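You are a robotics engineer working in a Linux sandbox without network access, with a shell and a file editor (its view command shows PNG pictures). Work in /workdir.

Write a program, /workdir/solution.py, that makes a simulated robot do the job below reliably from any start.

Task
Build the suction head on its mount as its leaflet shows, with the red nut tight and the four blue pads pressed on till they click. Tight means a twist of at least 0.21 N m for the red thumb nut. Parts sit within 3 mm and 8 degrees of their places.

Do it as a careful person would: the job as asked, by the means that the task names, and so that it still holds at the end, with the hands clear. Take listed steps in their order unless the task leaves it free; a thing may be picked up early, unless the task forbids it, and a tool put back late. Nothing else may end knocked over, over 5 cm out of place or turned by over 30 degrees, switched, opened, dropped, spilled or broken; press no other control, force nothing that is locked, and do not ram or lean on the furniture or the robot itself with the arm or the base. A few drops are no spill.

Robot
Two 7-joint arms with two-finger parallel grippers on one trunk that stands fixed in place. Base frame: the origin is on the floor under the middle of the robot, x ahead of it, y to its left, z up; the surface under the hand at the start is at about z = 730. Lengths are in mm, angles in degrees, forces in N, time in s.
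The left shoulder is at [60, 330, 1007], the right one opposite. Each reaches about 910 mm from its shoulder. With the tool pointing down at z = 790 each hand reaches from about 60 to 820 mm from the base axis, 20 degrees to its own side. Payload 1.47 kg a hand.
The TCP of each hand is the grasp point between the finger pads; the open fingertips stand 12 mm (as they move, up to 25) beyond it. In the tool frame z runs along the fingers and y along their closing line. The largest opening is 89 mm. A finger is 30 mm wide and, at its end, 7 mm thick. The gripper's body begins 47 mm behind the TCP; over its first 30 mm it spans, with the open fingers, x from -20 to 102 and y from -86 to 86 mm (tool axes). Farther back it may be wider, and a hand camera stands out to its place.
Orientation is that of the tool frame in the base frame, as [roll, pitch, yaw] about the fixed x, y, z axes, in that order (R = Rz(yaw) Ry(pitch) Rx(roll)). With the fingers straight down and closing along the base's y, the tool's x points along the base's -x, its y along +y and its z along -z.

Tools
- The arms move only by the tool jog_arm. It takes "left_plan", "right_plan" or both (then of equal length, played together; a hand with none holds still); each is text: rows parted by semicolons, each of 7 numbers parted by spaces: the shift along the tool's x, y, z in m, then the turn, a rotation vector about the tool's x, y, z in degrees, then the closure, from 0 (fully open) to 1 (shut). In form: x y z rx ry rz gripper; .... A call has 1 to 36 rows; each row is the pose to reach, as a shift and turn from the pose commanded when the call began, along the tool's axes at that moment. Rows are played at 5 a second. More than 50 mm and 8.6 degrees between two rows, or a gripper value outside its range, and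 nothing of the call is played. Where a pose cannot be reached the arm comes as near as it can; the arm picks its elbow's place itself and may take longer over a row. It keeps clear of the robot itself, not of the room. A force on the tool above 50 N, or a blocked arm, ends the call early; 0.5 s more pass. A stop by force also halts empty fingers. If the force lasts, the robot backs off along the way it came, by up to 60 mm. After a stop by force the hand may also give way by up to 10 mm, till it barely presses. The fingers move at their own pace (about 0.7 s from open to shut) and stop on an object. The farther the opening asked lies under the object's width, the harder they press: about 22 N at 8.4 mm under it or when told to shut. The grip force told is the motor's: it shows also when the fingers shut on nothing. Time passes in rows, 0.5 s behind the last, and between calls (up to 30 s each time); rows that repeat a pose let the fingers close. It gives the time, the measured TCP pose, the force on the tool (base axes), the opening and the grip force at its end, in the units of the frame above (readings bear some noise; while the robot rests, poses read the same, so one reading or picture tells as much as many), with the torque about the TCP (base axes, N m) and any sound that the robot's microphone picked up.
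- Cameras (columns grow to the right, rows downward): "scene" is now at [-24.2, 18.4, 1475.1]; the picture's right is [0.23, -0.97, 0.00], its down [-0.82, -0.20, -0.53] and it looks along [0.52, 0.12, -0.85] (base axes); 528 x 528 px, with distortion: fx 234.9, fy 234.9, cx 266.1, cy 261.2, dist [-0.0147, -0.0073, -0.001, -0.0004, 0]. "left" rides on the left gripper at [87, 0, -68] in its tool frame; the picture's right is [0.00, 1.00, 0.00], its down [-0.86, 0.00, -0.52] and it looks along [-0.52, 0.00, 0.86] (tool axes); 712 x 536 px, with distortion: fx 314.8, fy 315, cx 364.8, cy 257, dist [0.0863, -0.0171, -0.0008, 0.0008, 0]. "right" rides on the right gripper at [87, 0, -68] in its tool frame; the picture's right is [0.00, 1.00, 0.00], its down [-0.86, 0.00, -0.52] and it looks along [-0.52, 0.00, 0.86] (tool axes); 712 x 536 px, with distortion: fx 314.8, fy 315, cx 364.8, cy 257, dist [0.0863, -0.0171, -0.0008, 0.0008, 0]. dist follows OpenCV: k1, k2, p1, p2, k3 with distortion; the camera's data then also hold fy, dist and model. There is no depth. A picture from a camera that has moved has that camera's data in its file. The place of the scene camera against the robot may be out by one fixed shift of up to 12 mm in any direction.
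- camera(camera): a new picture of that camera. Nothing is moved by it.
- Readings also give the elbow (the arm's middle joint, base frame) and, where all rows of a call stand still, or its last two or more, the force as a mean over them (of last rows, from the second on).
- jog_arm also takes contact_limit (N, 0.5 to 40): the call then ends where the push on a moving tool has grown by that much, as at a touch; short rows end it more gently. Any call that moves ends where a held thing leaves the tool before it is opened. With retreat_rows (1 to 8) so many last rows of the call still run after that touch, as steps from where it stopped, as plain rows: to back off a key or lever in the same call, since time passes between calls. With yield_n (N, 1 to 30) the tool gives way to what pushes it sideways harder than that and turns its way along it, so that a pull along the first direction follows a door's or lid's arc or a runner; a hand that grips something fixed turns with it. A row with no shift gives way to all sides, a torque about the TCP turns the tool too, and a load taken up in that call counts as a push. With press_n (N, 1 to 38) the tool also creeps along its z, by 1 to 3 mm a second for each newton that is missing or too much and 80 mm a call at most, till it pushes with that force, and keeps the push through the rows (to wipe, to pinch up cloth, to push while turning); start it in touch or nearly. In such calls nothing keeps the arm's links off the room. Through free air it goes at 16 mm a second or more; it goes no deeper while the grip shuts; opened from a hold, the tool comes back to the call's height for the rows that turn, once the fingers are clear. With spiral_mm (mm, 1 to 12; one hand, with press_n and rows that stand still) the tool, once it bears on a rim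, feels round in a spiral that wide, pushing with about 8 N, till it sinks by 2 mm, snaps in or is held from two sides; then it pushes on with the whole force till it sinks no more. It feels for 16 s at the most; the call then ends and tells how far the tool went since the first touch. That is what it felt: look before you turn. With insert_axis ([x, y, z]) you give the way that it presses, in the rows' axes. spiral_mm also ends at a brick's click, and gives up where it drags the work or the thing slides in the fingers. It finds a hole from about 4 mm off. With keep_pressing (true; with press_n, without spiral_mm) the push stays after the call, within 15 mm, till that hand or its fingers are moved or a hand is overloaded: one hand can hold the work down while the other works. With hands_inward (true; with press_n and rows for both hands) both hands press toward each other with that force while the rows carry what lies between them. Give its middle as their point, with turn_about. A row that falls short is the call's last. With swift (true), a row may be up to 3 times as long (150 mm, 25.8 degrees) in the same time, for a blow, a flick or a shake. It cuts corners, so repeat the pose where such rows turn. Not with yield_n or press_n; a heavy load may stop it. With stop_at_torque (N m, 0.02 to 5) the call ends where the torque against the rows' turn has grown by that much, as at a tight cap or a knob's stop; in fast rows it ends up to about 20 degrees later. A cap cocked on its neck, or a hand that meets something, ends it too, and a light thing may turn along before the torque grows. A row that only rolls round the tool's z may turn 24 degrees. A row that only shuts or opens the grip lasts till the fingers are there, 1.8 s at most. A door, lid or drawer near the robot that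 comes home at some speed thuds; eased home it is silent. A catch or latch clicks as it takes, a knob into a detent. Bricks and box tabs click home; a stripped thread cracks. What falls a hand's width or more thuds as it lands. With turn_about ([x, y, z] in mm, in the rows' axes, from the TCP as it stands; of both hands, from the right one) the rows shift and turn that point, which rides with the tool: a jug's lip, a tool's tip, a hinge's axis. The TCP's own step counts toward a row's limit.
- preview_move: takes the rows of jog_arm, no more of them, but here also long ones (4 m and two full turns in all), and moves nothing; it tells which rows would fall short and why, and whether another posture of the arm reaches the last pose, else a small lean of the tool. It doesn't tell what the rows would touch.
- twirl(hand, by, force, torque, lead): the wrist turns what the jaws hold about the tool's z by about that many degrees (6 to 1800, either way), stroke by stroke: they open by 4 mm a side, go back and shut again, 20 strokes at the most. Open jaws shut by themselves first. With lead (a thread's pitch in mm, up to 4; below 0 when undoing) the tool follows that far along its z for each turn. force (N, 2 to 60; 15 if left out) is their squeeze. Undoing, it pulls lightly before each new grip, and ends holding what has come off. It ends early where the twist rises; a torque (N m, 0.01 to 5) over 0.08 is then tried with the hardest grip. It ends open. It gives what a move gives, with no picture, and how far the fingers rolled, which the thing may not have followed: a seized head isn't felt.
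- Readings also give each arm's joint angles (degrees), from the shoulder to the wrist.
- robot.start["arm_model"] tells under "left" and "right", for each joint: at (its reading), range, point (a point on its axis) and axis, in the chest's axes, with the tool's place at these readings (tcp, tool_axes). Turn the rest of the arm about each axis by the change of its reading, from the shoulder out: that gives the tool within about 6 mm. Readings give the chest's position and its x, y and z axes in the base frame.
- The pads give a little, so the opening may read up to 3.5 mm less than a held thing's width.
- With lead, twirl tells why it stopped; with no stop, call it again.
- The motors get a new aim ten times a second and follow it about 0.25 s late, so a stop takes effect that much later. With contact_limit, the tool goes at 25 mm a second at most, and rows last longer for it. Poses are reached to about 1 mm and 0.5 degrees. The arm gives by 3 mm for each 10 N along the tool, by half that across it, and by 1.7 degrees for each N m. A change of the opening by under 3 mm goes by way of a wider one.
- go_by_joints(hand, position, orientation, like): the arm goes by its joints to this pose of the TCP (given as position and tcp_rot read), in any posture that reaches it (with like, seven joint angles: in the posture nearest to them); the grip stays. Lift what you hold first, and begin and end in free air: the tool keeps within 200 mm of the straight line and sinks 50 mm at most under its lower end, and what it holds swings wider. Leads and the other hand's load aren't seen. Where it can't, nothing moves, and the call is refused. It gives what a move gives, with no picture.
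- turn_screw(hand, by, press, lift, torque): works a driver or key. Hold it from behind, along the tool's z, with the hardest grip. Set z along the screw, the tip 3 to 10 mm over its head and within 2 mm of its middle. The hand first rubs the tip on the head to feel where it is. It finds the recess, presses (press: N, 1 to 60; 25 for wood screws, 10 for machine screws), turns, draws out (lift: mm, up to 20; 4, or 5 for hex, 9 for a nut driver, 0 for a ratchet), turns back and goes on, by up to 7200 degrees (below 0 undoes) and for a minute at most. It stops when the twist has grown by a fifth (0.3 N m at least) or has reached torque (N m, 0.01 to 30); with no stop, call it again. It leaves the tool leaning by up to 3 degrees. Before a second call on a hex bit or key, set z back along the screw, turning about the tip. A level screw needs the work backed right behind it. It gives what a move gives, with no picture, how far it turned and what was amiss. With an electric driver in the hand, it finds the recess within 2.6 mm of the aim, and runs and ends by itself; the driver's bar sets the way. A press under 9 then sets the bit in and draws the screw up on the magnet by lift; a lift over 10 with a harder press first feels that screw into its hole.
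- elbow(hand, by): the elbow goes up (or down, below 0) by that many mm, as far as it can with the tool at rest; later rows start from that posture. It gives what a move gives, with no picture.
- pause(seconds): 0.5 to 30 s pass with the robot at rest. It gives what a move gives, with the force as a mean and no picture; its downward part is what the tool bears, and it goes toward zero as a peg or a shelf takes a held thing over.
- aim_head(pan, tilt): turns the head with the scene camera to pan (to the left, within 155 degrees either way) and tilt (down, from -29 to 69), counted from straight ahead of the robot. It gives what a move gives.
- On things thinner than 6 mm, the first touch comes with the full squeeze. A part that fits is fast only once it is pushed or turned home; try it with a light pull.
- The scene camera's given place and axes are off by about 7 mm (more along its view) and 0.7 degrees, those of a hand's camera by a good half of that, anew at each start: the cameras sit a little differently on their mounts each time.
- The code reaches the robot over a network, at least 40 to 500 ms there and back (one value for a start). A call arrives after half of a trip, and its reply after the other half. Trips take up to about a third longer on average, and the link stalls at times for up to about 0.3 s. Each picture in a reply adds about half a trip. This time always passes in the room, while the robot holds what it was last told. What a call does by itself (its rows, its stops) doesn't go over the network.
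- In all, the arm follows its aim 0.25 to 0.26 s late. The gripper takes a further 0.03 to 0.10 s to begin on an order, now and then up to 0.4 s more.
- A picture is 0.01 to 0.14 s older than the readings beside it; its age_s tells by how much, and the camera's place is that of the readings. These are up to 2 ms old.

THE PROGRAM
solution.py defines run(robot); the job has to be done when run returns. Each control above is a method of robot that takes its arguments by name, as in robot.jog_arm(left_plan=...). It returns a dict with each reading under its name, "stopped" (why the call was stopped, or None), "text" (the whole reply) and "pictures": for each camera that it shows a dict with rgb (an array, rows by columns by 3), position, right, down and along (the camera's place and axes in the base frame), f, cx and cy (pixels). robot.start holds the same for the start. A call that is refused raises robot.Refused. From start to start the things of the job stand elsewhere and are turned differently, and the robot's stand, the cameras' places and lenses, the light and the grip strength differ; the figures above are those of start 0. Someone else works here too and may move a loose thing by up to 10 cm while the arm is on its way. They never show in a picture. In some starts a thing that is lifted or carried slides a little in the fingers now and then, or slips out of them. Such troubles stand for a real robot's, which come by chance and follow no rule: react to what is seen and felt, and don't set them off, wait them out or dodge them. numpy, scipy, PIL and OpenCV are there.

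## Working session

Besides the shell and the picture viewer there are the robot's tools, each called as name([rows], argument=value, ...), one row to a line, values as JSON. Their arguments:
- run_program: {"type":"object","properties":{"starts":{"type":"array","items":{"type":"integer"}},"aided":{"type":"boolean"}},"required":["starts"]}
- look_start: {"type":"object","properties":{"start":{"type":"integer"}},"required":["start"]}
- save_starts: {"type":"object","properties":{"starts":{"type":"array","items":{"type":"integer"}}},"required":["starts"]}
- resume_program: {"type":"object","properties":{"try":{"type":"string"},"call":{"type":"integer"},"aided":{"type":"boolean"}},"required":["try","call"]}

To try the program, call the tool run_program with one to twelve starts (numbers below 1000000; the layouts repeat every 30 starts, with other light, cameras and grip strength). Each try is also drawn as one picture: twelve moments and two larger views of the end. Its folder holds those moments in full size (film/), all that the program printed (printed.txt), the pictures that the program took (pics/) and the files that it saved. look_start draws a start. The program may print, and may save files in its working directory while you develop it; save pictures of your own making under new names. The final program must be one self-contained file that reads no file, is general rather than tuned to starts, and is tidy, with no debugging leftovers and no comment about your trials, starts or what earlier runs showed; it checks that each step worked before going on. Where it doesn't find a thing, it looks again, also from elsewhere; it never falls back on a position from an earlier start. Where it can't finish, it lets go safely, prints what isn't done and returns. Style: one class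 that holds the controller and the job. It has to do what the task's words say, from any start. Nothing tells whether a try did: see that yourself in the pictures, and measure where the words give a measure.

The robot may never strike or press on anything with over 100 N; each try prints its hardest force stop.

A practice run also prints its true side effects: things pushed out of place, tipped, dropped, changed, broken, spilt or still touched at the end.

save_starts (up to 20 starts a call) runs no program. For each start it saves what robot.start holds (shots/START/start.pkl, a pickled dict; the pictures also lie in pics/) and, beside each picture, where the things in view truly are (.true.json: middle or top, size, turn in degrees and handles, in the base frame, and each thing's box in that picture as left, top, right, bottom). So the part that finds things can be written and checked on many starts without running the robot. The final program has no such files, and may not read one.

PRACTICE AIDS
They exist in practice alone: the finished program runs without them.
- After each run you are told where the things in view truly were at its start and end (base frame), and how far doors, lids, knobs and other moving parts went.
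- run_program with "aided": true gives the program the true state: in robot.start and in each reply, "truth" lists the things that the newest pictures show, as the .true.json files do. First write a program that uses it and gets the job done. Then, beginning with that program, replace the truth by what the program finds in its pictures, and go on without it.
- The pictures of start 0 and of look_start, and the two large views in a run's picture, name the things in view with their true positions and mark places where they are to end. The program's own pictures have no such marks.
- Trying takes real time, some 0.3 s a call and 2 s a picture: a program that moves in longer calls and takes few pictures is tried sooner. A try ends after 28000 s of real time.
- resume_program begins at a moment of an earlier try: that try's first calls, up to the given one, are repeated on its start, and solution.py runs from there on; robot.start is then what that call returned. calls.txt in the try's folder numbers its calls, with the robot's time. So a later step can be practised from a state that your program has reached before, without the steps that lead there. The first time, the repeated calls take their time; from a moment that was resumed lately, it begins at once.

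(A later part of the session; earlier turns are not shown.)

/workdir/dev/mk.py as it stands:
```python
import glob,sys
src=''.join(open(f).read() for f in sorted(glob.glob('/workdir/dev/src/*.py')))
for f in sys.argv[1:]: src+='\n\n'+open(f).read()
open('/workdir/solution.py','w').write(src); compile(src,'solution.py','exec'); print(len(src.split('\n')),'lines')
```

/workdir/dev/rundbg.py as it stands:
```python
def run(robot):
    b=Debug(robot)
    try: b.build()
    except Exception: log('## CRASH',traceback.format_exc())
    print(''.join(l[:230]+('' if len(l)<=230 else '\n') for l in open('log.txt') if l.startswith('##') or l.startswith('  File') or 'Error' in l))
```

run_program(starts=[300,301,302,303,304,305,306,307,308,309,310,311])

```text
start 300: the program ran to its end; ended at 663 s after 275 calls; force stops 0; side effects: none; picture: runs/027_start300/film.png
truly, at the start (base frame, mm): black coupling middle [557.0, 247.0, 773.0], turned -83.0 degrees; orange seal middle [322.0, 311.0, 748.0], turned -94.0 degrees; orange seal middle [317.0, 221.0, 748.0], turned -94.0 degrees; white filter middle [430.0, 331.0, 745.0], turned 166.0 degrees; green filter sleeve middle [587.0, 113.0, 745.0], turned -97.0 degrees; silver cross middle [531.0, -53.0, 741.0], turned 167.0 degrees; red thumb nut middle [414.0, 182.0, 737.0], turned 38.0 degrees; blue suction pad middle [565.0, 345.0, 743.0], turned 147.0 degrees; blue suction pad middle [419.0, 63.0, 743.0], turned -109.0 degrees; blue suction pad middle [403.0, 241.0, 743.0], turned -126.0 degrees; blue suction pad middle [276.0, 42.0, 743.0], turned 165.0 degrees; pad board middle [360.0, -7.0, 737.0], turned -90.0 degrees; yellow limit sensor middle [350.0, -250.0, 743.0], turned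 -84.0 degrees; white scale bar middle [430.0, -292.0, 737.0], turned -88.0 degrees; seal board middle [319.0, 266.0, 741.0], turned -94.0 degrees; suction head leaflet middle [755.0, 80.0, 863.0], turned -87.0 degrees
truly, at the end (base frame, mm): black coupling middle [495.0, 128.0, 785.0], turned -89.0 degrees; orange seal middle [496.0, 128.0, 799.0], turned -123.0 degrees; orange seal middle [495.0, 128.0, 764.0], turned -138.0 degrees; green filter sleeve middle [495.0, 128.0, 782.0], turned -66.0 degrees; silver cross middle [496.0, 128.0, 813.0], turned -180.0 degrees; red thumb nut middle [495.0, 128.0, 821.0], turned 13.0 degrees; blue suction pad middle [496.0, 74.0, 827.0], turned 87.0 degrees; blue suction pad middle [442.0, 128.0, 827.0], turned -137.0 degrees; blue suction pad middle [495.0, 182.0, 827.0], turned 174.0 degrees; blue suction pad middle [550.0, 128.0, 827.0], turned -165.0 degrees; dock sign middle [335.0, 540.0, 757.0], turned -90.0 degrees; black thumb nut middle [410.0, 502.0, 737.0], turned 90.0 degrees; black holder ring middle [488.0, 497.0, 740.0], turned 90.0 degrees; black thumb nut middle [410.0, 577.0, 737.0], turned 90.0 degrees; slide rail middle [373.0, -576.0, 737.0], turned -89.0 degrees; sign foot middle [335.0, 540.0, 739.0], turned -90.0 degrees
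The suction head is built.

start 301: the program ran to its end; ended at 821 s after 360 calls; force stops 0; side effects: none; picture: runs/027_start301/film.png
truly, at the start (base frame, mm): black coupling middle [539.0, 142.0, 773.0], turned -173.0 degrees; orange seal middle [293.0, 229.0, 748.0], turned -80.0 degrees; orange seal middle [308.0, 140.0, 748.0], turned -80.0 degrees; white filter middle [401.0, 55.0, 745.0], turned -90.0 degrees; green filter sleeve middle [447.0, 141.0, 745.0], turned 150.0 degrees; silver cross middle [571.0, -222.0, 741.0], turned -101.0 degrees; red thumb nut middle [295.0, -25.0, 737.0], turned 67.0 degrees; blue suction pad middle [285.0, -224.0, 743.0], turned -158.0 degrees; blue suction pad middle [602.0, 176.0, 743.0], turned -86.0 degrees; blue suction pad middle [276.0, -158.0, 743.0], turned -124.0 degrees; blue suction pad middle [533.0, -71.0, 743.0], turned 84.0 degrees; pad board middle [360.0, -107.0, 737.0], turned -90.0 degrees; dock sign middle [335.0, 440.0, 757.0], turned -90.0 degrees; black thumb nut middle [410.0, 402.0, 737.0], turned 90.0 degrees; seal board middle [300.0, 184.0, 741.0], turned -80.0 degrees; black holder ring middle [488.0, 397.0, 740.0], turned 90.0 degrees
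truly, at the end (base frame, mm): black coupling middle [495.0, 28.0, 785.0], turned -179.0 degrees; orange seal middle [496.0, 28.0, 799.0], turned -111.0 degrees; orange seal middle [496.0, 28.0, 764.0], turned -20.0 degrees; green filter sleeve middle [496.0, 28.0, 782.0], turned 150.0 degrees; silver cross middle [495.0, 28.0, 813.0], turned -91.0 degrees; red thumb nut middle [495.0, 28.0, 821.0], turned 43.0 degrees; blue suction pad middle [549.0, 28.0, 827.0], turned -113.0 degrees; blue suction pad middle [441.0, 29.0, 827.0], turned -56.0 degrees; blue suction pad middle [494.0, -26.0, 827.0], turned -109.0 degrees; blue suction pad middle [496.0, 82.0, 827.0], turned 98.0 degrees; dock sign middle [335.0, 440.0, 757.0], turned -90.0 degrees; black thumb nut middle [410.0, 477.0, 737.0], turned 90.0 degrees; black grip middle [345.0, -497.0, 743.0], turned 90.0 degrees; blue limit sensor middle [350.0, -424.0, 743.0], turned -96.0 degrees; black holder ring middle [488.0, 477.0, 740.0], turned 90.0 degrees; black thumb nut middle [410.0, 402.0, 737.0], turned 90.0 degrees
The suction head is built.

start 302: the program ran to its end; ended at 840 s after 355 calls; force stops 0; side effects: none; picture: runs/027_start302/film.png
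truly, at the start (base frame, mm): black coupling middle [487.0, 228.0, 773.0], turned -19.0 degrees; orange seal middle [371.0, 315.0, 748.0], turned -87.0 degrees; orange seal middle [375.0, 225.0, 748.0], turned -87.0 degrees; white filter middle [563.0, 309.0, 745.0], turned -90.0 degrees; green filter sleeve middle [478.0, 322.0, 745.0], turned 107.0 degrees; silver cross middle [497.0, -124.0, 741.0], turned 20.0 degrees; red thumb nut middle [565.0, 3.0, 737.0], turned -5.0 degrees; blue suction pad middle [612.0, 145.0, 743.0], turned 34.0 degrees; blue suction pad middle [404.0, 112.0, 743.0], turned 55.0 degrees; blue suction pad middle [291.0, -35.0, 743.0], turned 63.0 degrees; blue suction pad middle [592.0, 87.0, 743.0], turned -30.0 degrees; black holder ring middle [488.0, 447.0, 740.0], turned 90.0 degrees; black holder ring middle [570.0, 447.0, 740.0], turned 90.0 degrees; pad board middle [360.0, -57.0, 737.0], turned -90.0 degrees; black thumb nut middle [410.0, 452.0, 737.0], turned 90.0 degrees; seal board middle [373.0, 270.0, 741.0], turned -87.0 degrees
truly, at the end (base frame, mm): black coupling middle [495.0, 78.0, 785.0], turned 0.0 degrees; orange seal middle [496.0, 78.0, 799.0], turned -28.0 degrees; orange seal middle [495.0, 79.0, 764.0], turned -27.0 degrees; green filter sleeve middle [495.0, 78.0, 782.0], turned 77.0 degrees; silver cross middle [496.0, 78.0, 813.0], turned 0.0 degrees; red thumb nut middle [495.0, 78.0, 821.0], turned -59.0 degrees; blue suction pad middle [442.0, 78.0, 827.0], turned -26.0 degrees; blue suction pad middle [496.0, 132.0, 827.0], turned 40.0 degrees; blue suction pad middle [550.0, 78.0, 827.0], turned 53.0 degrees; blue suction pad middle [496.0, 24.0, 827.0], turned -120.0 degrees; dock sign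 middle [335.0, 490.0, 757.0], turned -90.0 degrees; black thumb nut middle [410.0, 527.0, 737.0], turned 90.0 degrees; black thumb nut middle [410.0, 452.0, 737.0], turned 90.0 degrees; black grip middle [345.0, -447.0, 743.0], turned 90.0 degrees; sign foot middle [335.0, 490.0, 739.0], turned -90.0 degrees; black holder ring middle [488.0, 527.0, 740.0], turned 90.0 degrees
Setback: the pad slipped out of the fingers
Setback: the left arm fell short of its goal
Setback: the left arm fell short of its goal
The suction head is built.

start 303: the program ran to its end; ended at 693 s after 313 calls; force stops 0; side effects: none; picture: runs/027_start303/film.png
truly, at the start (base frame, mm): black coupling middle [520.0, 250.0, 773.0], turned 73.0 degrees; orange seal middle [371.0, 211.0, 748.0], turned -85.0 degrees; orange seal middle [379.0, 122.0, 748.0], turned -85.0 degrees; white filter middle [569.0, 61.0, 745.0], turned 93.0 degrees; green filter sleeve middle [458.0, 357.0, 745.0], turned -34.0 degrees; silver cross middle [493.0, -137.0, 741.0], turned -86.0 degrees; red thumb nut middle [454.0, -16.0, 737.0], turned 20.0 degrees; blue suction pad middle [346.0, 339.0, 743.0], turned 50.0 degrees; blue suction pad middle [283.0, 119.0, 743.0], turned 143.0 degrees; blue suction pad middle [285.0, -137.0, 743.0], turned 159.0 degrees; blue suction pad middle [591.0, 130.0, 743.0], turned 153.0 degrees; pad board middle [360.0, -57.0, 737.0], turned -90.0 degrees; seal board middle [375.0, 166.0, 741.0], turned -85.0 degrees; black holder ring middle [488.0, 447.0, 740.0], turned 90.0 degrees; black thumb nut middle [410.0, 452.0, 737.0], turned 90.0 degrees; dock sign middle [335.0, 490.0, 757.0], turned -90.0 degrees
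truly, at the end (base frame, mm): black coupling middle [495.0, 78.0, 785.0], turned 89.0 degrees; orange seal middle [496.0, 78.0, 764.0], turned -25.0 degrees; green filter sleeve middle [494.0, 78.0, 782.0], turned -64.0 degrees; silver cross middle [496.0, 78.0, 813.0], turned -91.0 degrees; red thumb nut middle [495.0, 78.0, 821.0], turned -16.0 degrees; blue suction pad middle [494.0, 24.0, 827.0], turned -12.0 degrees; blue suction pad middle [442.0, 79.0, 827.0], turned 157.0 degrees; blue suction pad middle [549.0, 77.0, 827.0], turned -171.0 degrees; blue suction pad middle [497.0, 132.0, 827.0], turned 47.0 degrees; dock sign middle [335.0, 490.0, 757.0], turned -90.0 degrees; black thumb nut middle [410.0, 527.0, 737.0], turned 90.0 degrees; black thumb nut middle [410.0, 452.0, 737.0], turned 90.0 degrees; black grip middle [345.0, -447.0, 743.0], turned 90.0 degrees; sign foot middle [335.0, 490.0, 739.0], turned -90.0 degrees; black holder ring middle [488.0, 527.0, 740.0], turned 90.0 degrees; black holder ring middle [488.0, 447.0, 740.0], turned 90.0 degrees
Setback: the fingers did not close on the coupling
The suction head is built.

start 304: the program ran to its end; ended at 762 s after 295 calls; force stops 0; side effects: none; picture: runs/027_start304/film.png
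truly, at the start (base frame, mm): black coupling middle [656.0, 235.0, 773.0], turned -95.0 degrees; orange seal middle [418.0, 307.0, 748.0], turned -94.0 degrees; orange seal middle [412.0, 217.0, 748.0], turned -94.0 degrees; white filter middle [695.0, 59.0, 745.0], turned 78.0 degrees; green filter sleeve middle [406.0, 114.0, 745.0], turned 56.0 degrees; silver cross middle [568.0, -70.0, 741.0], turned -92.0 degrees; red thumb nut middle [539.0, 188.0, 737.0], turned 30.0 degrees; blue suction pad middle [637.0, -173.0, 743.0], turned -5.0 degrees; blue suction pad middle [673.0, 133.0, 743.0], turned -121.0 degrees; blue suction pad middle [395.0, 2.0, 743.0], turned -21.0 degrees; blue suction pad middle [356.0, -55.0, 743.0], turned -81.0 degrees; pad board middle [460.0, -57.0, 737.0], turned -90.0 degrees; dock sign middle [435.0, 490.0, 757.0], turned -90.0 degrees; black thumb nut middle [510.0, 452.0, 737.0], turned 90.0 degrees; sign foot middle [435.0, 490.0, 739.0], turned -90.0 degrees; black holder ring middle [588.0, 447.0, 740.0], turned 90.0 degrees
truly, at the end (base frame, mm): black coupling middle [595.0, 78.0, 785.0], turned -89.0 degrees; orange seal middle [596.0, 78.0, 799.0], turned -33.0 degrees; orange seal middle [595.0, 77.0, 764.0], turned -94.0 degrees; green filter sleeve middle [594.0, 78.0, 782.0], turned 57.0 degrees; silver cross middle [595.0, 78.0, 813.0], turned -90.0 degrees; red thumb nut middle [595.0, 78.0, 821.0], turned -54.0 degrees; blue suction pad middle [596.0, 24.0, 827.0], turned 39.0 degrees; blue suction pad middle [595.0, 132.0, 827.0], turned 134.0 degrees; blue suction pad middle [541.0, 78.0, 827.0], turned -19.0 degrees; blue suction pad middle [649.0, 79.0, 827.0], turned -50.0 degrees; dock sign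 middle [435.0, 490.0, 757.0], turned -90.0 degrees; black grip middle [445.0, -447.0, 743.0], turned 90.0 degrees; sign foot middle [435.0, 490.0, 739.0], turned -90.0 degrees; black thumb nut middle [510.0, 527.0, 737.0], turned 90.0 degrees; blue limit sensor middle [450.0, -374.0, 743.0], turned -96.0 degrees; black thumb nut middle [510.0, 452.0, 737.0], turned 90.0 degrees
The suction head is built.

start 305: the program ran to its end; ended at 690 s after 302 calls; force stops 0; side effects: none; picture: runs/027_start305/film.png
truly, at the start (base frame, mm): black coupling middle [719.0, 39.0, 773.0], turned 91.0 degrees; orange seal middle [450.0, 302.0, 748.0], turned -76.0 degrees; orange seal middle [472.0, 215.0, 748.0], turned -76.0 degrees; white filter middle [609.0, 297.0, 745.0], turned -15.0 degrees; green filter sleeve middle [760.0, 155.0, 745.0], turned -92.0 degrees; silver cross middle [694.0, -90.0, 741.0], turned -1.0 degrees; red thumb nut middle [567.0, -89.0, 737.0], turned -80.0 degrees; blue suction pad middle [667.0, 226.0, 743.0], turned 96.0 degrees; blue suction pad middle [659.0, -194.0, 743.0], turned 47.0 degrees; blue suction pad middle [610.0, 188.0, 743.0], turned -28.0 degrees; blue suction pad middle [443.0, -123.0, 743.0], turned -79.0 degrees; yellow limit sensor middle [500.0, -300.0, 743.0], turned -84.0 degrees; seal board middle [461.0, 259.0, 741.0], turned -76.0 degrees; pad board middle [510.0, -57.0, 737.0], turned -90.0 degrees; blue limit sensor middle [500.0, -374.0, 743.0], turned -96.0 degrees; white scale bar middle [580.0, -342.0, 737.0], turned -88.0 degrees
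truly, at the end (base frame, mm): black coupling middle [645.0, 78.0, 785.0], turned 90.0 degrees; orange seal middle [645.0, 78.0, 764.0], turned -76.0 degrees; green filter sleeve middle [645.0, 80.0, 782.0], turned -106.0 degrees; silver cross middle [645.0, 78.0, 813.0], turned 0.0 degrees; red thumb nut middle [645.0, 78.0, 821.0], turned -160.0 degrees; blue suction pad middle [591.0, 78.0, 827.0], turned 65.0 degrees; blue suction pad middle [644.0, 24.0, 827.0], turned 91.0 degrees; blue suction pad middle [645.0, 132.0, 827.0], turned -43.0 degrees; blue suction pad middle [699.0, 77.0, 827.0], turned -79.0 degrees; dock sign middle [485.0, 490.0, 757.0], turned -90.0 degrees; sign foot middle [485.0, 490.0, 739.0], turned -90.0 degrees; black grip middle [495.0, -447.0, 743.0], turned 90.0 degrees; slide rail middle [467.0, -614.0, 737.0], turned -91.0 degrees; blue limit sensor middle [500.0, -374.0, 743.0], turned -96.0 degrees; black thumb nut middle [560.0, 527.0, 737.0], turned 90.0 degrees; black thumb nut middle [560.0, 452.0, 737.0], turned 90.0 degrees
The suction head is built.

start 306: the program ran to its end; ended at 831 s after 362 calls; force stops 0; side effects: none; picture: runs/027_start306/film.png
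truly, at the start (base frame, mm): black coupling middle [359.0, 13.0, 773.0], turned -151.0 degrees; orange seal middle [456.0, 201.0, 748.0], turned -91.0 degrees; orange seal middle [454.0, 111.0, 748.0], turned -91.0 degrees; white filter middle [676.0, 65.0, 745.0], turned 8.0 degrees; green filter sleeve middle [584.0, 160.0, 745.0], turned -52.0 degrees; silver cross middle [650.0, -260.0, 741.0], turned -2.0 degrees; red thumb nut middle [702.0, -22.0, 737.0], turned -162.0 degrees; blue suction pad middle [536.0, -234.0, 743.0], turned -88.0 degrees; blue suction pad middle [389.0, 123.0, 743.0], turned 5.0 degrees; blue suction pad middle [394.0, -245.0, 743.0], turned -63.0 degrees; blue suction pad middle [521.0, -30.0, 743.0], turned 21.0 degrees; seal board middle [455.0, 156.0, 741.0], turned -91.0 degrees; pad board middle [460.0, -157.0, 737.0], turned -90.0 degrees; dock sign middle [435.0, 390.0, 757.0], turned -90.0 degrees; black thumb nut middle [510.0, 352.0, 737.0], turned 90.0 degrees; sign foot middle [435.0, 390.0, 739.0], turned -90.0 degrees
truly, at the end (base frame, mm): black coupling middle [595.0, -22.0, 785.0], turned 179.0 degrees; orange seal middle [595.0, -22.0, 799.0], turned -32.0 degrees; white filter middle [596.0, -22.0, 782.0], turned 6.0 degrees; green filter sleeve middle [595.0, -21.0, 782.0], turned -69.0 degrees; silver cross middle [595.0, -21.0, 813.0], turned -2.0 degrees; red thumb nut middle [595.0, -22.0, 821.0], turned 155.0 degrees; blue suction pad middle [541.0, -19.0, 827.0], turned -74.0 degrees; blue suction pad middle [593.0, -75.0, 827.0], turned 4.0 degrees; blue suction pad middle [649.0, -23.0, 827.0], turned -52.0 degrees; blue suction pad middle [596.0, 33.0, 827.0], turned -41.0 degrees; blue limit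 sensor middle [450.0, -474.0, 743.0], turned -96.0 degrees; dock sign middle [435.0, 390.0, 757.0], turned -90.0 degrees; black grip middle [445.0, -547.0, 743.0], turned 90.0 degrees; yellow limit sensor middle [450.0, -400.0, 743.0], turned -84.0 degrees; sign foot middle [435.0, 390.0, 739.0], turned -90.0 degrees; black thumb nut middle [510.0, 427.0, 737.0], turned 90.0 degrees
The suction head is built.

start 307: the program ran to its end; ended at 736 s after 313 calls; force stops 0; side effects: none; picture: runs/027_start307/film.png
truly, at the start (base frame, mm): black coupling middle [603.0, 208.0, 773.0], turned -112.0 degrees; orange seal middle [397.0, 309.0, 748.0], turned -107.0 degrees; orange seal middle [371.0, 223.0, 748.0], turned -107.0 degrees; white filter middle [541.0, 288.0, 745.0], turned -20.0 degrees; green filter sleeve middle [521.0, 376.0, 745.0], turned 103.0 degrees; silver cross middle [544.0, -146.0, 741.0], turned 0.0 degrees; red thumb nut middle [437.0, 62.0, 737.0], turned -82.0 degrees; blue suction pad middle [568.0, 4.0, 743.0], turned 125.0 degrees; blue suction pad middle [285.0, 4.0, 743.0], turned -148.0 degrees; blue suction pad middle [295.0, 133.0, 743.0], turned 29.0 degrees; blue suction pad middle [432.0, -56.0, 743.0], turned -9.0 degrees; black holder ring middle [488.0, 447.0, 740.0], turned 90.0 degrees; black thumb nut middle [410.0, 452.0, 737.0], turned 90.0 degrees; black holder ring middle [570.0, 447.0, 740.0], turned 90.0 degrees; dock sign middle [335.0, 490.0, 757.0], turned -90.0 degrees; black holder ring middle [488.0, 527.0, 740.0], turned 90.0 degrees
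truly, at the end (base frame, mm): black coupling middle [495.0, 78.0, 785.0], turned -90.0 degrees; orange seal middle [495.0, 78.0, 799.0], turned 148.0 degrees; orange seal middle [495.0, 77.0, 764.0], turned -46.0 degrees; green filter sleeve middle [496.0, 79.0, 782.0], turned 58.0 degrees; silver cross middle [495.0, 78.0, 813.0], turned -1.0 degrees; red thumb nut middle [495.0, 78.0, 821.0], turned 135.0 degrees; blue suction pad middle [496.0, 132.0, 827.0], turned 109.0 degrees; blue suction pad middle [549.0, 77.0, 827.0], turned -119.0 degrees; blue suction pad middle [494.0, 24.0, 827.0], turned 14.0 degrees; blue suction pad middle [441.0, 79.0, 827.0], turned -25.0 degrees; dock sign middle [335.0, 490.0, 757.0], turned -90.0 degrees; black thumb nut middle [410.0, 527.0, 737.0], turned 90.0 degrees; black thumb nut middle [410.0, 452.0, 737.0], turned 90.0 degrees; black grip middle [345.0, -447.0, 743.0], turned 90.0 degrees; sign foot middle [335.0, 490.0, 739.0], turned -90.0 degrees; black holder ring middle [488.0, 527.0, 740.0], turned 90.0 degrees
Setback: the fingers did not close on the filter
The suction head is built.

start 308: the program ran to its end; ended at 741 s after 334 calls; force stops 0; side effects: none; picture: runs/027_start308/film.png
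truly, at the start (base frame, mm): black coupling middle [503.0, 61.0, 773.0], turned 153.0 degrees; orange seal middle [379.0, 159.0, 748.0], turned -115.0 degrees; orange seal middle [340.0, 78.0, 748.0], turned -115.0 degrees; white filter middle [561.0, -79.0, 745.0], turned 1.0 degrees; green filter sleeve middle [273.0, -14.0, 745.0], turned 2.0 degrees; silver cross middle [536.0, -208.0, 741.0], turned -106.0 degrees; red thumb nut middle [608.0, 12.0, 737.0], turned -173.0 degrees; blue suction pad middle [295.0, -259.0, 743.0], turned 125.0 degrees; blue suction pad middle [287.0, -187.0, 743.0], turned 104.0 degrees; blue suction pad middle [377.0, -376.0, 743.0], turned -30.0 degrees; blue suction pad middle [499.0, -336.0, 743.0], turned -134.0 degrees; pad board middle [360.0, -207.0, 737.0], turned -90.0 degrees; seal board middle [360.0, 119.0, 741.0], turned -115.0 degrees; yellow limit sensor middle [350.0, -450.0, 743.0], turned -84.0 degrees; white scale bar middle [430.0, -492.0, 737.0], turned -88.0 degrees; blue limit sensor middle [350.0, -524.0, 743.0], turned -96.0 degrees
truly, at the end (base frame, mm): black coupling middle [495.0, -72.0, 785.0], turned 91.0 degrees; orange seal middle [496.0, -71.0, 799.0], turned -144.0 degrees; orange seal middle [496.0, -72.0, 764.0], turned -144.0 degrees; green filter sleeve middle [495.0, -73.0, 782.0], turned -27.0 degrees; silver cross middle [495.0, -72.0, 813.0], turned -89.0 degrees; red thumb nut middle [495.0, -72.0, 821.0], turned 93.0 degrees; blue suction pad middle [496.0, -126.0, 827.0], turned 140.0 degrees; blue suction pad middle [495.0, -18.0, 827.0], turned 120.0 degrees; blue suction pad middle [549.0, -71.0, 827.0], turned -70.0 degrees; blue suction pad middle [441.0, -73.0, 827.0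], turned -104.0 degrees; blue limit sensor middle [350.0, -524.0, 743.0], turned -96.0 degrees; yellow limit sensor middle [350.0, -450.0, 743.0], turned -84.0 degrees; white scale bar middle [430.0, -492.0, 737.0], turned -88.0 degrees; dock beam middle [360.0, 602.0, 747.0], turned -90.0 degrees; black grip middle [345.0, -597.0, 743.0], turned 90.0 degrees; black thumb nut middle [410.0, 377.0, 737.0], turned 90.0 degrees
Setback: the pad slipped out of the fingers
The suction head is built.

start 309: the program ran to its end; ended at 766 s after 308 calls; force stops 0; side effects: none; picture: runs/027_start309/film.png
truly, at the start (base frame, mm): black coupling middle [559.0, 137.0, 773.0], turned -81.0 degrees; orange seal middle [479.0, 242.0, 748.0], turned -94.0 degrees; orange seal middle [472.0, 152.0, 748.0], turned -94.0 degrees; white filter middle [588.0, 258.0, 745.0], turned -142.0 degrees; green filter sleeve middle [470.0, 57.0, 745.0], turned 20.0 degrees; silver cross middle [610.0, -161.0, 741.0], turned -103.0 degrees; red thumb nut middle [357.0, 196.0, 737.0], turned -143.0 degrees; blue suction pad middle [377.0, 118.0, 743.0], turned 110.0 degrees; blue suction pad middle [394.0, -55.0, 743.0], turned 45.0 degrees; blue suction pad middle [498.0, -20.0, 743.0], turned -103.0 degrees; blue suction pad middle [454.0, -167.0, 751.0], turned 31.0 degrees; pad board middle [439.0, -103.0, 737.0], turned -88.0 degrees; yellow limit sensor middle [450.0, -350.0, 743.0], turned -84.0 degrees; seal board middle [475.0, 197.0, 741.0], turned -94.0 degrees; dock sign middle [435.0, 440.0, 757.0], turned -90.0 degrees; black thumb nut middle [510.0, 402.0, 737.0], turned 90.0 degrees
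truly, at the end (base frame, mm): black coupling middle [595.0, 28.0, 785.0], turned -90.0 degrees; orange seal middle [595.0, 28.0, 799.0], turned -109.0 degrees; orange seal middle [595.0, 29.0, 764.0], turned -34.0 degrees; green filter sleeve middle [596.0, 28.0, 782.0], turned 20.0 degrees; silver cross middle [594.0, 28.0, 813.0], turned -91.0 degrees; red thumb nut middle [595.0, 28.0, 821.0], turned 124.0 degrees; blue suction pad middle [594.0, -26.0, 827.0], turned 125.0 degrees; blue suction pad middle [540.0, 29.0, 827.0], turned 75.0 degrees; blue suction pad middle [595.0, 82.0, 827.0], turned -103.0 degrees; blue suction pad middle [648.0, 28.0, 827.0], turned 45.0 degrees; dock sign middle [435.0, 440.0, 757.0], turned -90.0 degrees; black grip middle [445.0, -497.0, 743.0], turned 90.0 degrees; blue limit sensor middle [450.0, -424.0, 743.0], turned -96.0 degrees; sign foot middle [435.0, 440.0, 739.0], turned -90.0 degrees; black thumb nut middle [510.0, 477.0, 737.0], turned 90.0 degrees; yellow limit sensor middle [450.0, -350.0, 743.0], turned -84.0 degrees
The suction head is built.

start 310: the program ran to its end; ended at 1056 s after 439 calls; force stops 0; side effects: none; picture: runs/027_start310/film.png
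truly, at the start (base frame, mm): black coupling middle [608.0, 97.0, 773.0], turned -77.0 degrees; orange seal middle [378.0, 216.0, 748.0], turned -84.0 degrees; orange seal middle [387.0, 126.0, 748.0], turned -84.0 degrees; white filter middle [706.0, 241.0, 745.0], turned -75.0 degrees; green filter sleeve middle [500.0, 177.0, 745.0], turned 17.0 degrees; silver cross middle [553.0, -187.0, 741.0], turned -21.0 degrees; red thumb nut middle [590.0, 223.0, 737.0], turned -164.0 degrees; blue suction pad middle [456.0, -15.0, 743.0], turned -63.0 degrees; blue suction pad middle [633.0, 3.0, 743.0], turned -39.0 degrees; blue suction pad middle [306.0, -24.0, 743.0], turned 63.0 degrees; blue suction pad middle [362.0, -176.0, 743.0], turned 52.0 degrees; black thumb nut middle [460.0, 352.0, 737.0], turned 90.0 degrees; black holder ring middle [538.0, 347.0, 740.0], turned 90.0 degrees; dock sign middle [385.0, 390.0, 757.0], turned -90.0 degrees; seal board middle [383.0, 171.0, 741.0], turned -84.0 degrees; sign foot middle [385.0, 390.0, 739.0], turned -90.0 degrees
truly, at the end (base frame, mm): black coupling middle [545.0, -22.0, 785.0], turned -88.0 degrees; orange seal middle [545.0, -22.0, 799.0], turned -98.0 degrees; orange seal middle [546.0, -22.0, 764.0], turned -82.0 degrees; green filter sleeve middle [546.0, -23.0, 782.0], turned 3.0 degrees; silver cross middle [545.0, -22.0, 813.0], turned 1.0 degrees; red thumb nut middle [545.0, -22.0, 821.0], turned 159.0 degrees; blue suction pad middle [544.0, 32.0, 827.0], turned -74.0 degrees; blue suction pad middle [491.0, -23.0, 827.0], turned -129.0 degrees; blue suction pad middle [546.0, -76.0, 827.0], turned 65.0 degrees; blue suction pad middle [599.0, -21.0, 827.0], turned -125.0 degrees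; blue limit sensor middle [400.0, -474.0, 743.0], turned -96.0 degrees; black grip middle [395.0, -547.0, 743.0], turned 90.0 degrees; dock sign middle [385.0, 390.0, 757.0], turned -90.0 degrees; yellow limit sensor middle [400.0, -400.0, 743.0], turned -84.0 degrees; black thumb nut middle [460.0, 427.0, 737.0], turned 90.0 degrees; white scale bar middle [480.0, -442.0, 737.0], turned -88.0 degrees
Setback: the nut slipped out of the fingers
Setback: the nut slipped out of the fingers
Setback: the pad slipped out of the fingers
The suction head is built.

start 311: the program ran to its end; ended at 746 s after 335 calls; force stops 0; side effects: none; picture: runs/027_start311/film.png
truly, at the start (base frame, mm): black coupling middle [440.0, 161.0, 773.0], turned 137.0 degrees; orange seal middle [285.0, 216.0, 748.0], turned -91.0 degrees; orange seal middle [283.0, 126.0, 748.0], turned -91.0 degrees; white filter middle [433.0, 44.0, 745.0], turned 2.0 degrees; green filter sleeve middle [591.0, 62.0, 745.0], turned -37.0 degrees; silver cross middle [522.0, -193.0, 741.0], turned -1.0 degrees; red thumb nut middle [361.0, 134.0, 737.0], turned -96.0 degrees; blue suction pad middle [517.0, 134.0, 743.0], turned 138.0 degrees; blue suction pad middle [370.0, 27.0, 751.0], turned 9.0 degrees; blue suction pad middle [554.0, -70.0, 743.0], turned -108.0 degrees; blue suction pad middle [288.0, -152.0, 743.0], turned -101.0 degrees; black holder ring middle [570.0, 397.0, 740.0], turned 90.0 degrees; black holder ring middle [488.0, 397.0, 740.0], turned 90.0 degrees; black holder ring middle [570.0, 477.0, 740.0], turned 90.0 degrees; black holder ring middle [488.0, 477.0, 740.0], turned 90.0 degrees; black thumb nut middle [410.0, 402.0, 737.0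], turned 90.0 degrees
truly, at the end (base frame, mm): black coupling middle [495.0, 28.0, 785.0], turned -180.0 degrees; orange seal middle [495.0, 29.0, 799.0], turned -137.0 degrees; orange seal middle [494.0, 28.0, 764.0], turned -31.0 degrees; white filter middle [496.0, 28.0, 782.0], turned -14.0 degrees; green filter sleeve middle [496.0, 28.0, 782.0], turned -127.0 degrees; silver cross middle [495.0, 28.0, 813.0], turned -1.0 degrees; red thumb nut middle [495.0, 28.0, 821.0], turned -136.0 degrees; blue suction pad middle [494.0, -26.0, 827.0], turned 123.0 degrees; blue suction pad middle [441.0, 29.0, 827.0], turned -6.0 degrees; blue suction pad middle [495.0, 82.0, 827.0], turned -33.0 degrees; blue suction pad middle [549.0, 28.0, 827.0], turned -86.0 degrees; dock sign middle [335.0, 440.0, 757.0], turned -90.0 degrees; black thumb nut middle [410.0, 477.0, 737.0], turned 90.0 degrees; black grip middle [345.0, -497.0, 743.0], turned 90.0 degrees; black holder ring middle [488.0, 477.0, 740.0], turned 90.0 degrees; blue limit sensor middle [350.0, -424.0, 743.0], turned -96.0 degrees
Setback: the fingers did not close on the coupling
The suction head is built.
```

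View /workdir/runs/027_start306/film.png

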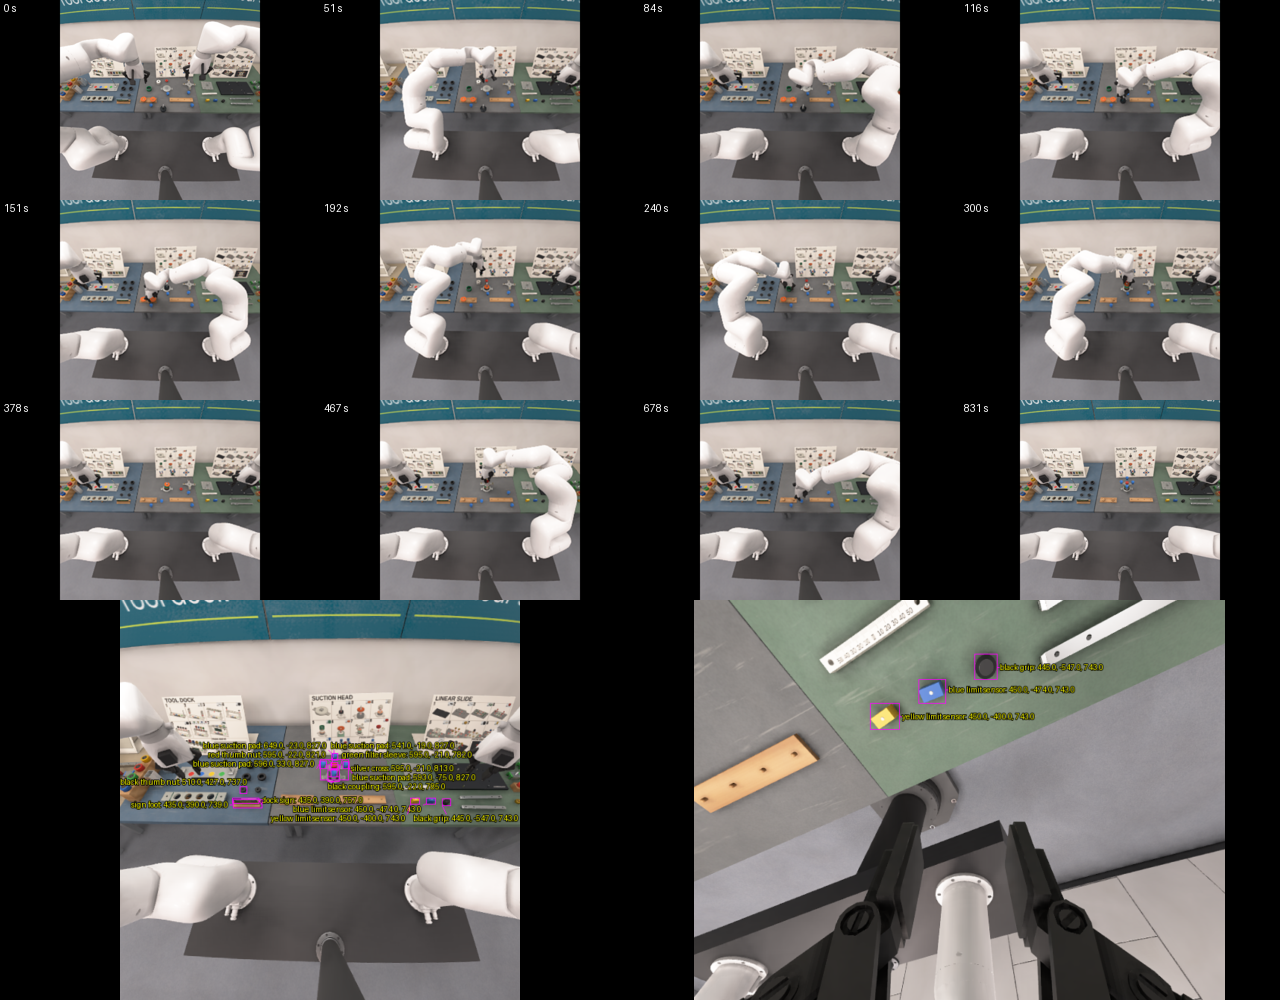

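```bash
cd /workdir; ls runs/027_start306 runs/027_start306/film; head -30 runs/027_start302/calls.txt | cut -c1-200; cat runs/027_start302/printed.txt; grep -h twirl runs/027_*/calls.txt | cut -c1-300
```

```text
runs/027_start306:
calls.txt
film
film.png
pics
printed.txt
solution.py

runs/027_start306/film:
00_0s.png
01_51s.png
02_84s.png
03_116s.png
04_151s.png
05_192s.png
06_240s.png
07_300s.png
08_378s.png
09_467s.png
10_678s.png
11_831s.png
1 7.7 s jog_arm
2 7.8 s camera
3 8.1 s camera
4 10.3 s jog_arm
5 10.4 s camera
6 10.8 s camera
7 12.9 s jog_arm
8 13.1 s camera
9 13.3 s camera
10 39.3 s jog_arm
11 43.2 s jog_arm
12 43.3 s camera
13 47.1 s jog_arm
14 47.3 s camera
15 51.0 s jog_arm
16 51.2 s camera
17 55.0 s jog_arm
18 55.1 s camera
19 58.9 s jog_arm
20 59.1 s camera
21 61.1 s jog_arm
22 68.4 s jog_arm
23 75.7 s jog_arm
24 75.8 s camera
25 79.6 s jog_arm
26 79.7 s camera
27 83.5 s jog_arm
28 83.7 s camera
29 87.4 s jog_arm
30 87.6 s camera
Setback: the pad slipped out of the fingers
Setback: the left arm fell short of its goal
Setback: the left arm fell short of its goal
The suction head is built.
181 428.6 s twirl
183 499.1 s twirl
185 521.6 s twirl
263 559.8 s twirl
266 632.0 s twirl
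269 656.6 s twirl
187 435.8 s twirl
189 508.3 s twirl
192 532.0 s twirl
223 459.4 s twirl
225 531.4 s twirl
229 555.2 s twirl
193 473.4 s twirl
195 544.8 s twirl
197 567.9 s twirl
197 435.7 s twirl
202 509.7 s twirl
205 533.6 s twirl
257 566.5 s twirl
263 642.0 s twirl
266 666.2 s twirl
210 482.7 s twirl
212 553.4 s twirl
218 587.3 s twirl
182 388.4 s twirl
184 459.0 s twirl
187 481.9 s twirl
203 478.6 s twirl
208 554.6 s twirl
210 576.8 s twirl
307 719.6 s twirl
309 792.0 s twirl
311 815.7 s twirl
230 499.1 s twirl
234 573.8 s twirl
240 599.4 s twirl
```

```bash
cd /workdir; cat > /tmp/last.py <<'EOF'
import glob,sys,cv2,numpy as np
ims=[]
for r in sorted(glob.glob(f'/workdir/runs/{sys.argv[1]}_*')):
    f=sorted(glob.glob(r+'/pics/*.png'),key=lambda p:int(p.split('/')[-1].split('_')[0]))[-1]
    im=cv2.imread(f)[110:430,190:540].copy(); cv2.putText(im,r[-3:],(5,20),0,.7,(0,255,255),2); ims.append(im)
ims+=[ims[0]*0]*(-len(ims)%4)
cv2.imwrite('/tmp/a.png',np.vstack([np.hstack(ims[i:i+4]) for i in range(0,len(ims),4)]))
EOF
python3 /tmp/last.py 027
```

```text
(no output)
```

View /tmp/a.png

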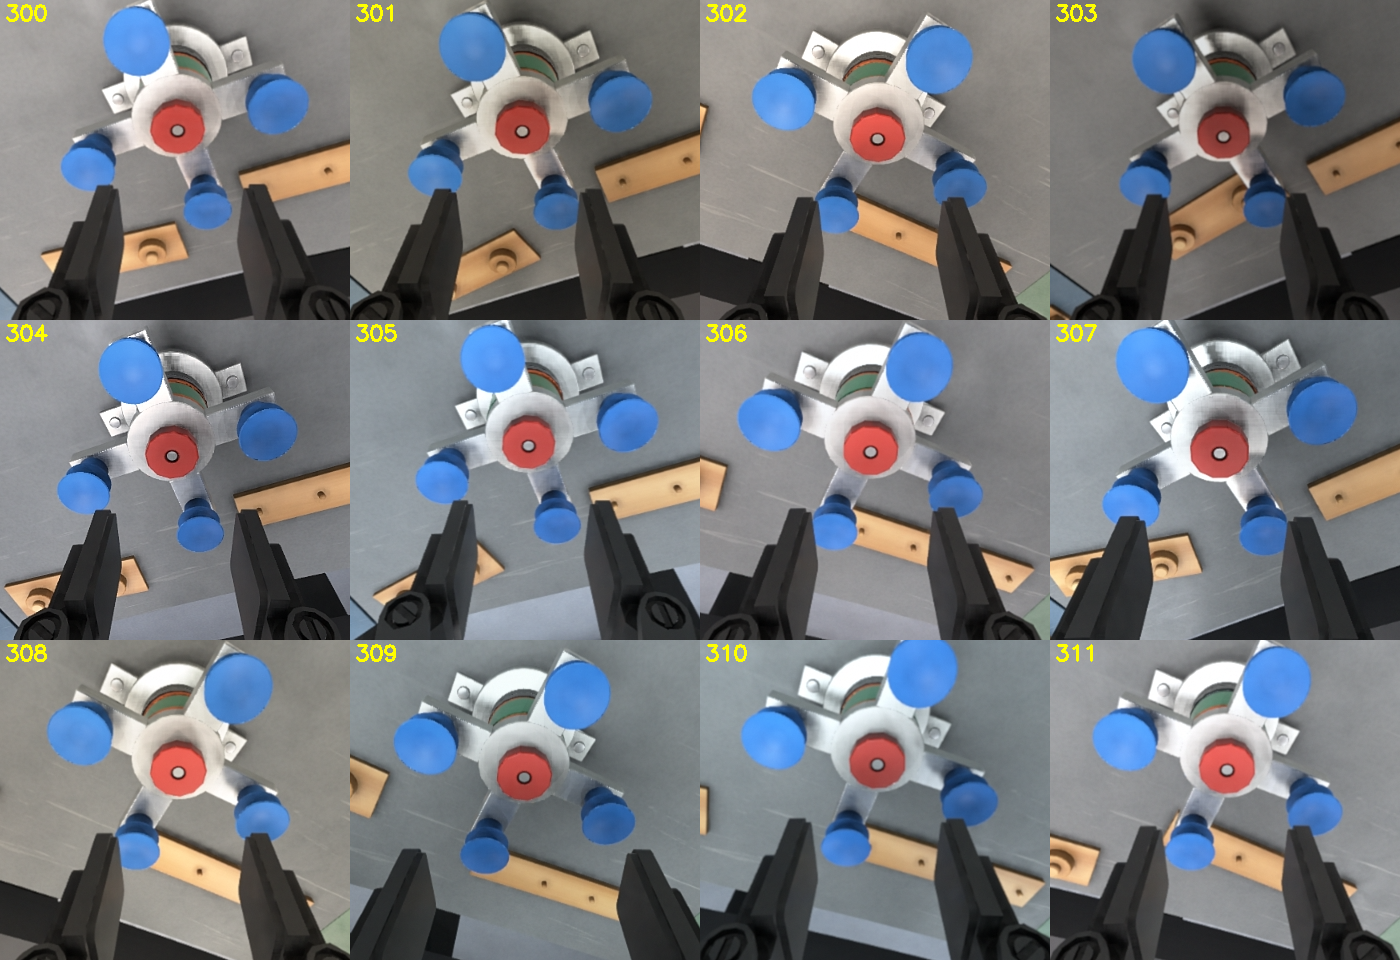

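```bash
cd /workdir; cp solution.py /tmp/solution_027.py; cp -r dev/src /tmp/src_027; python3 dev/mk.py dev/dbg.py dev/rundbg.py
```

```text
1448 lines
```

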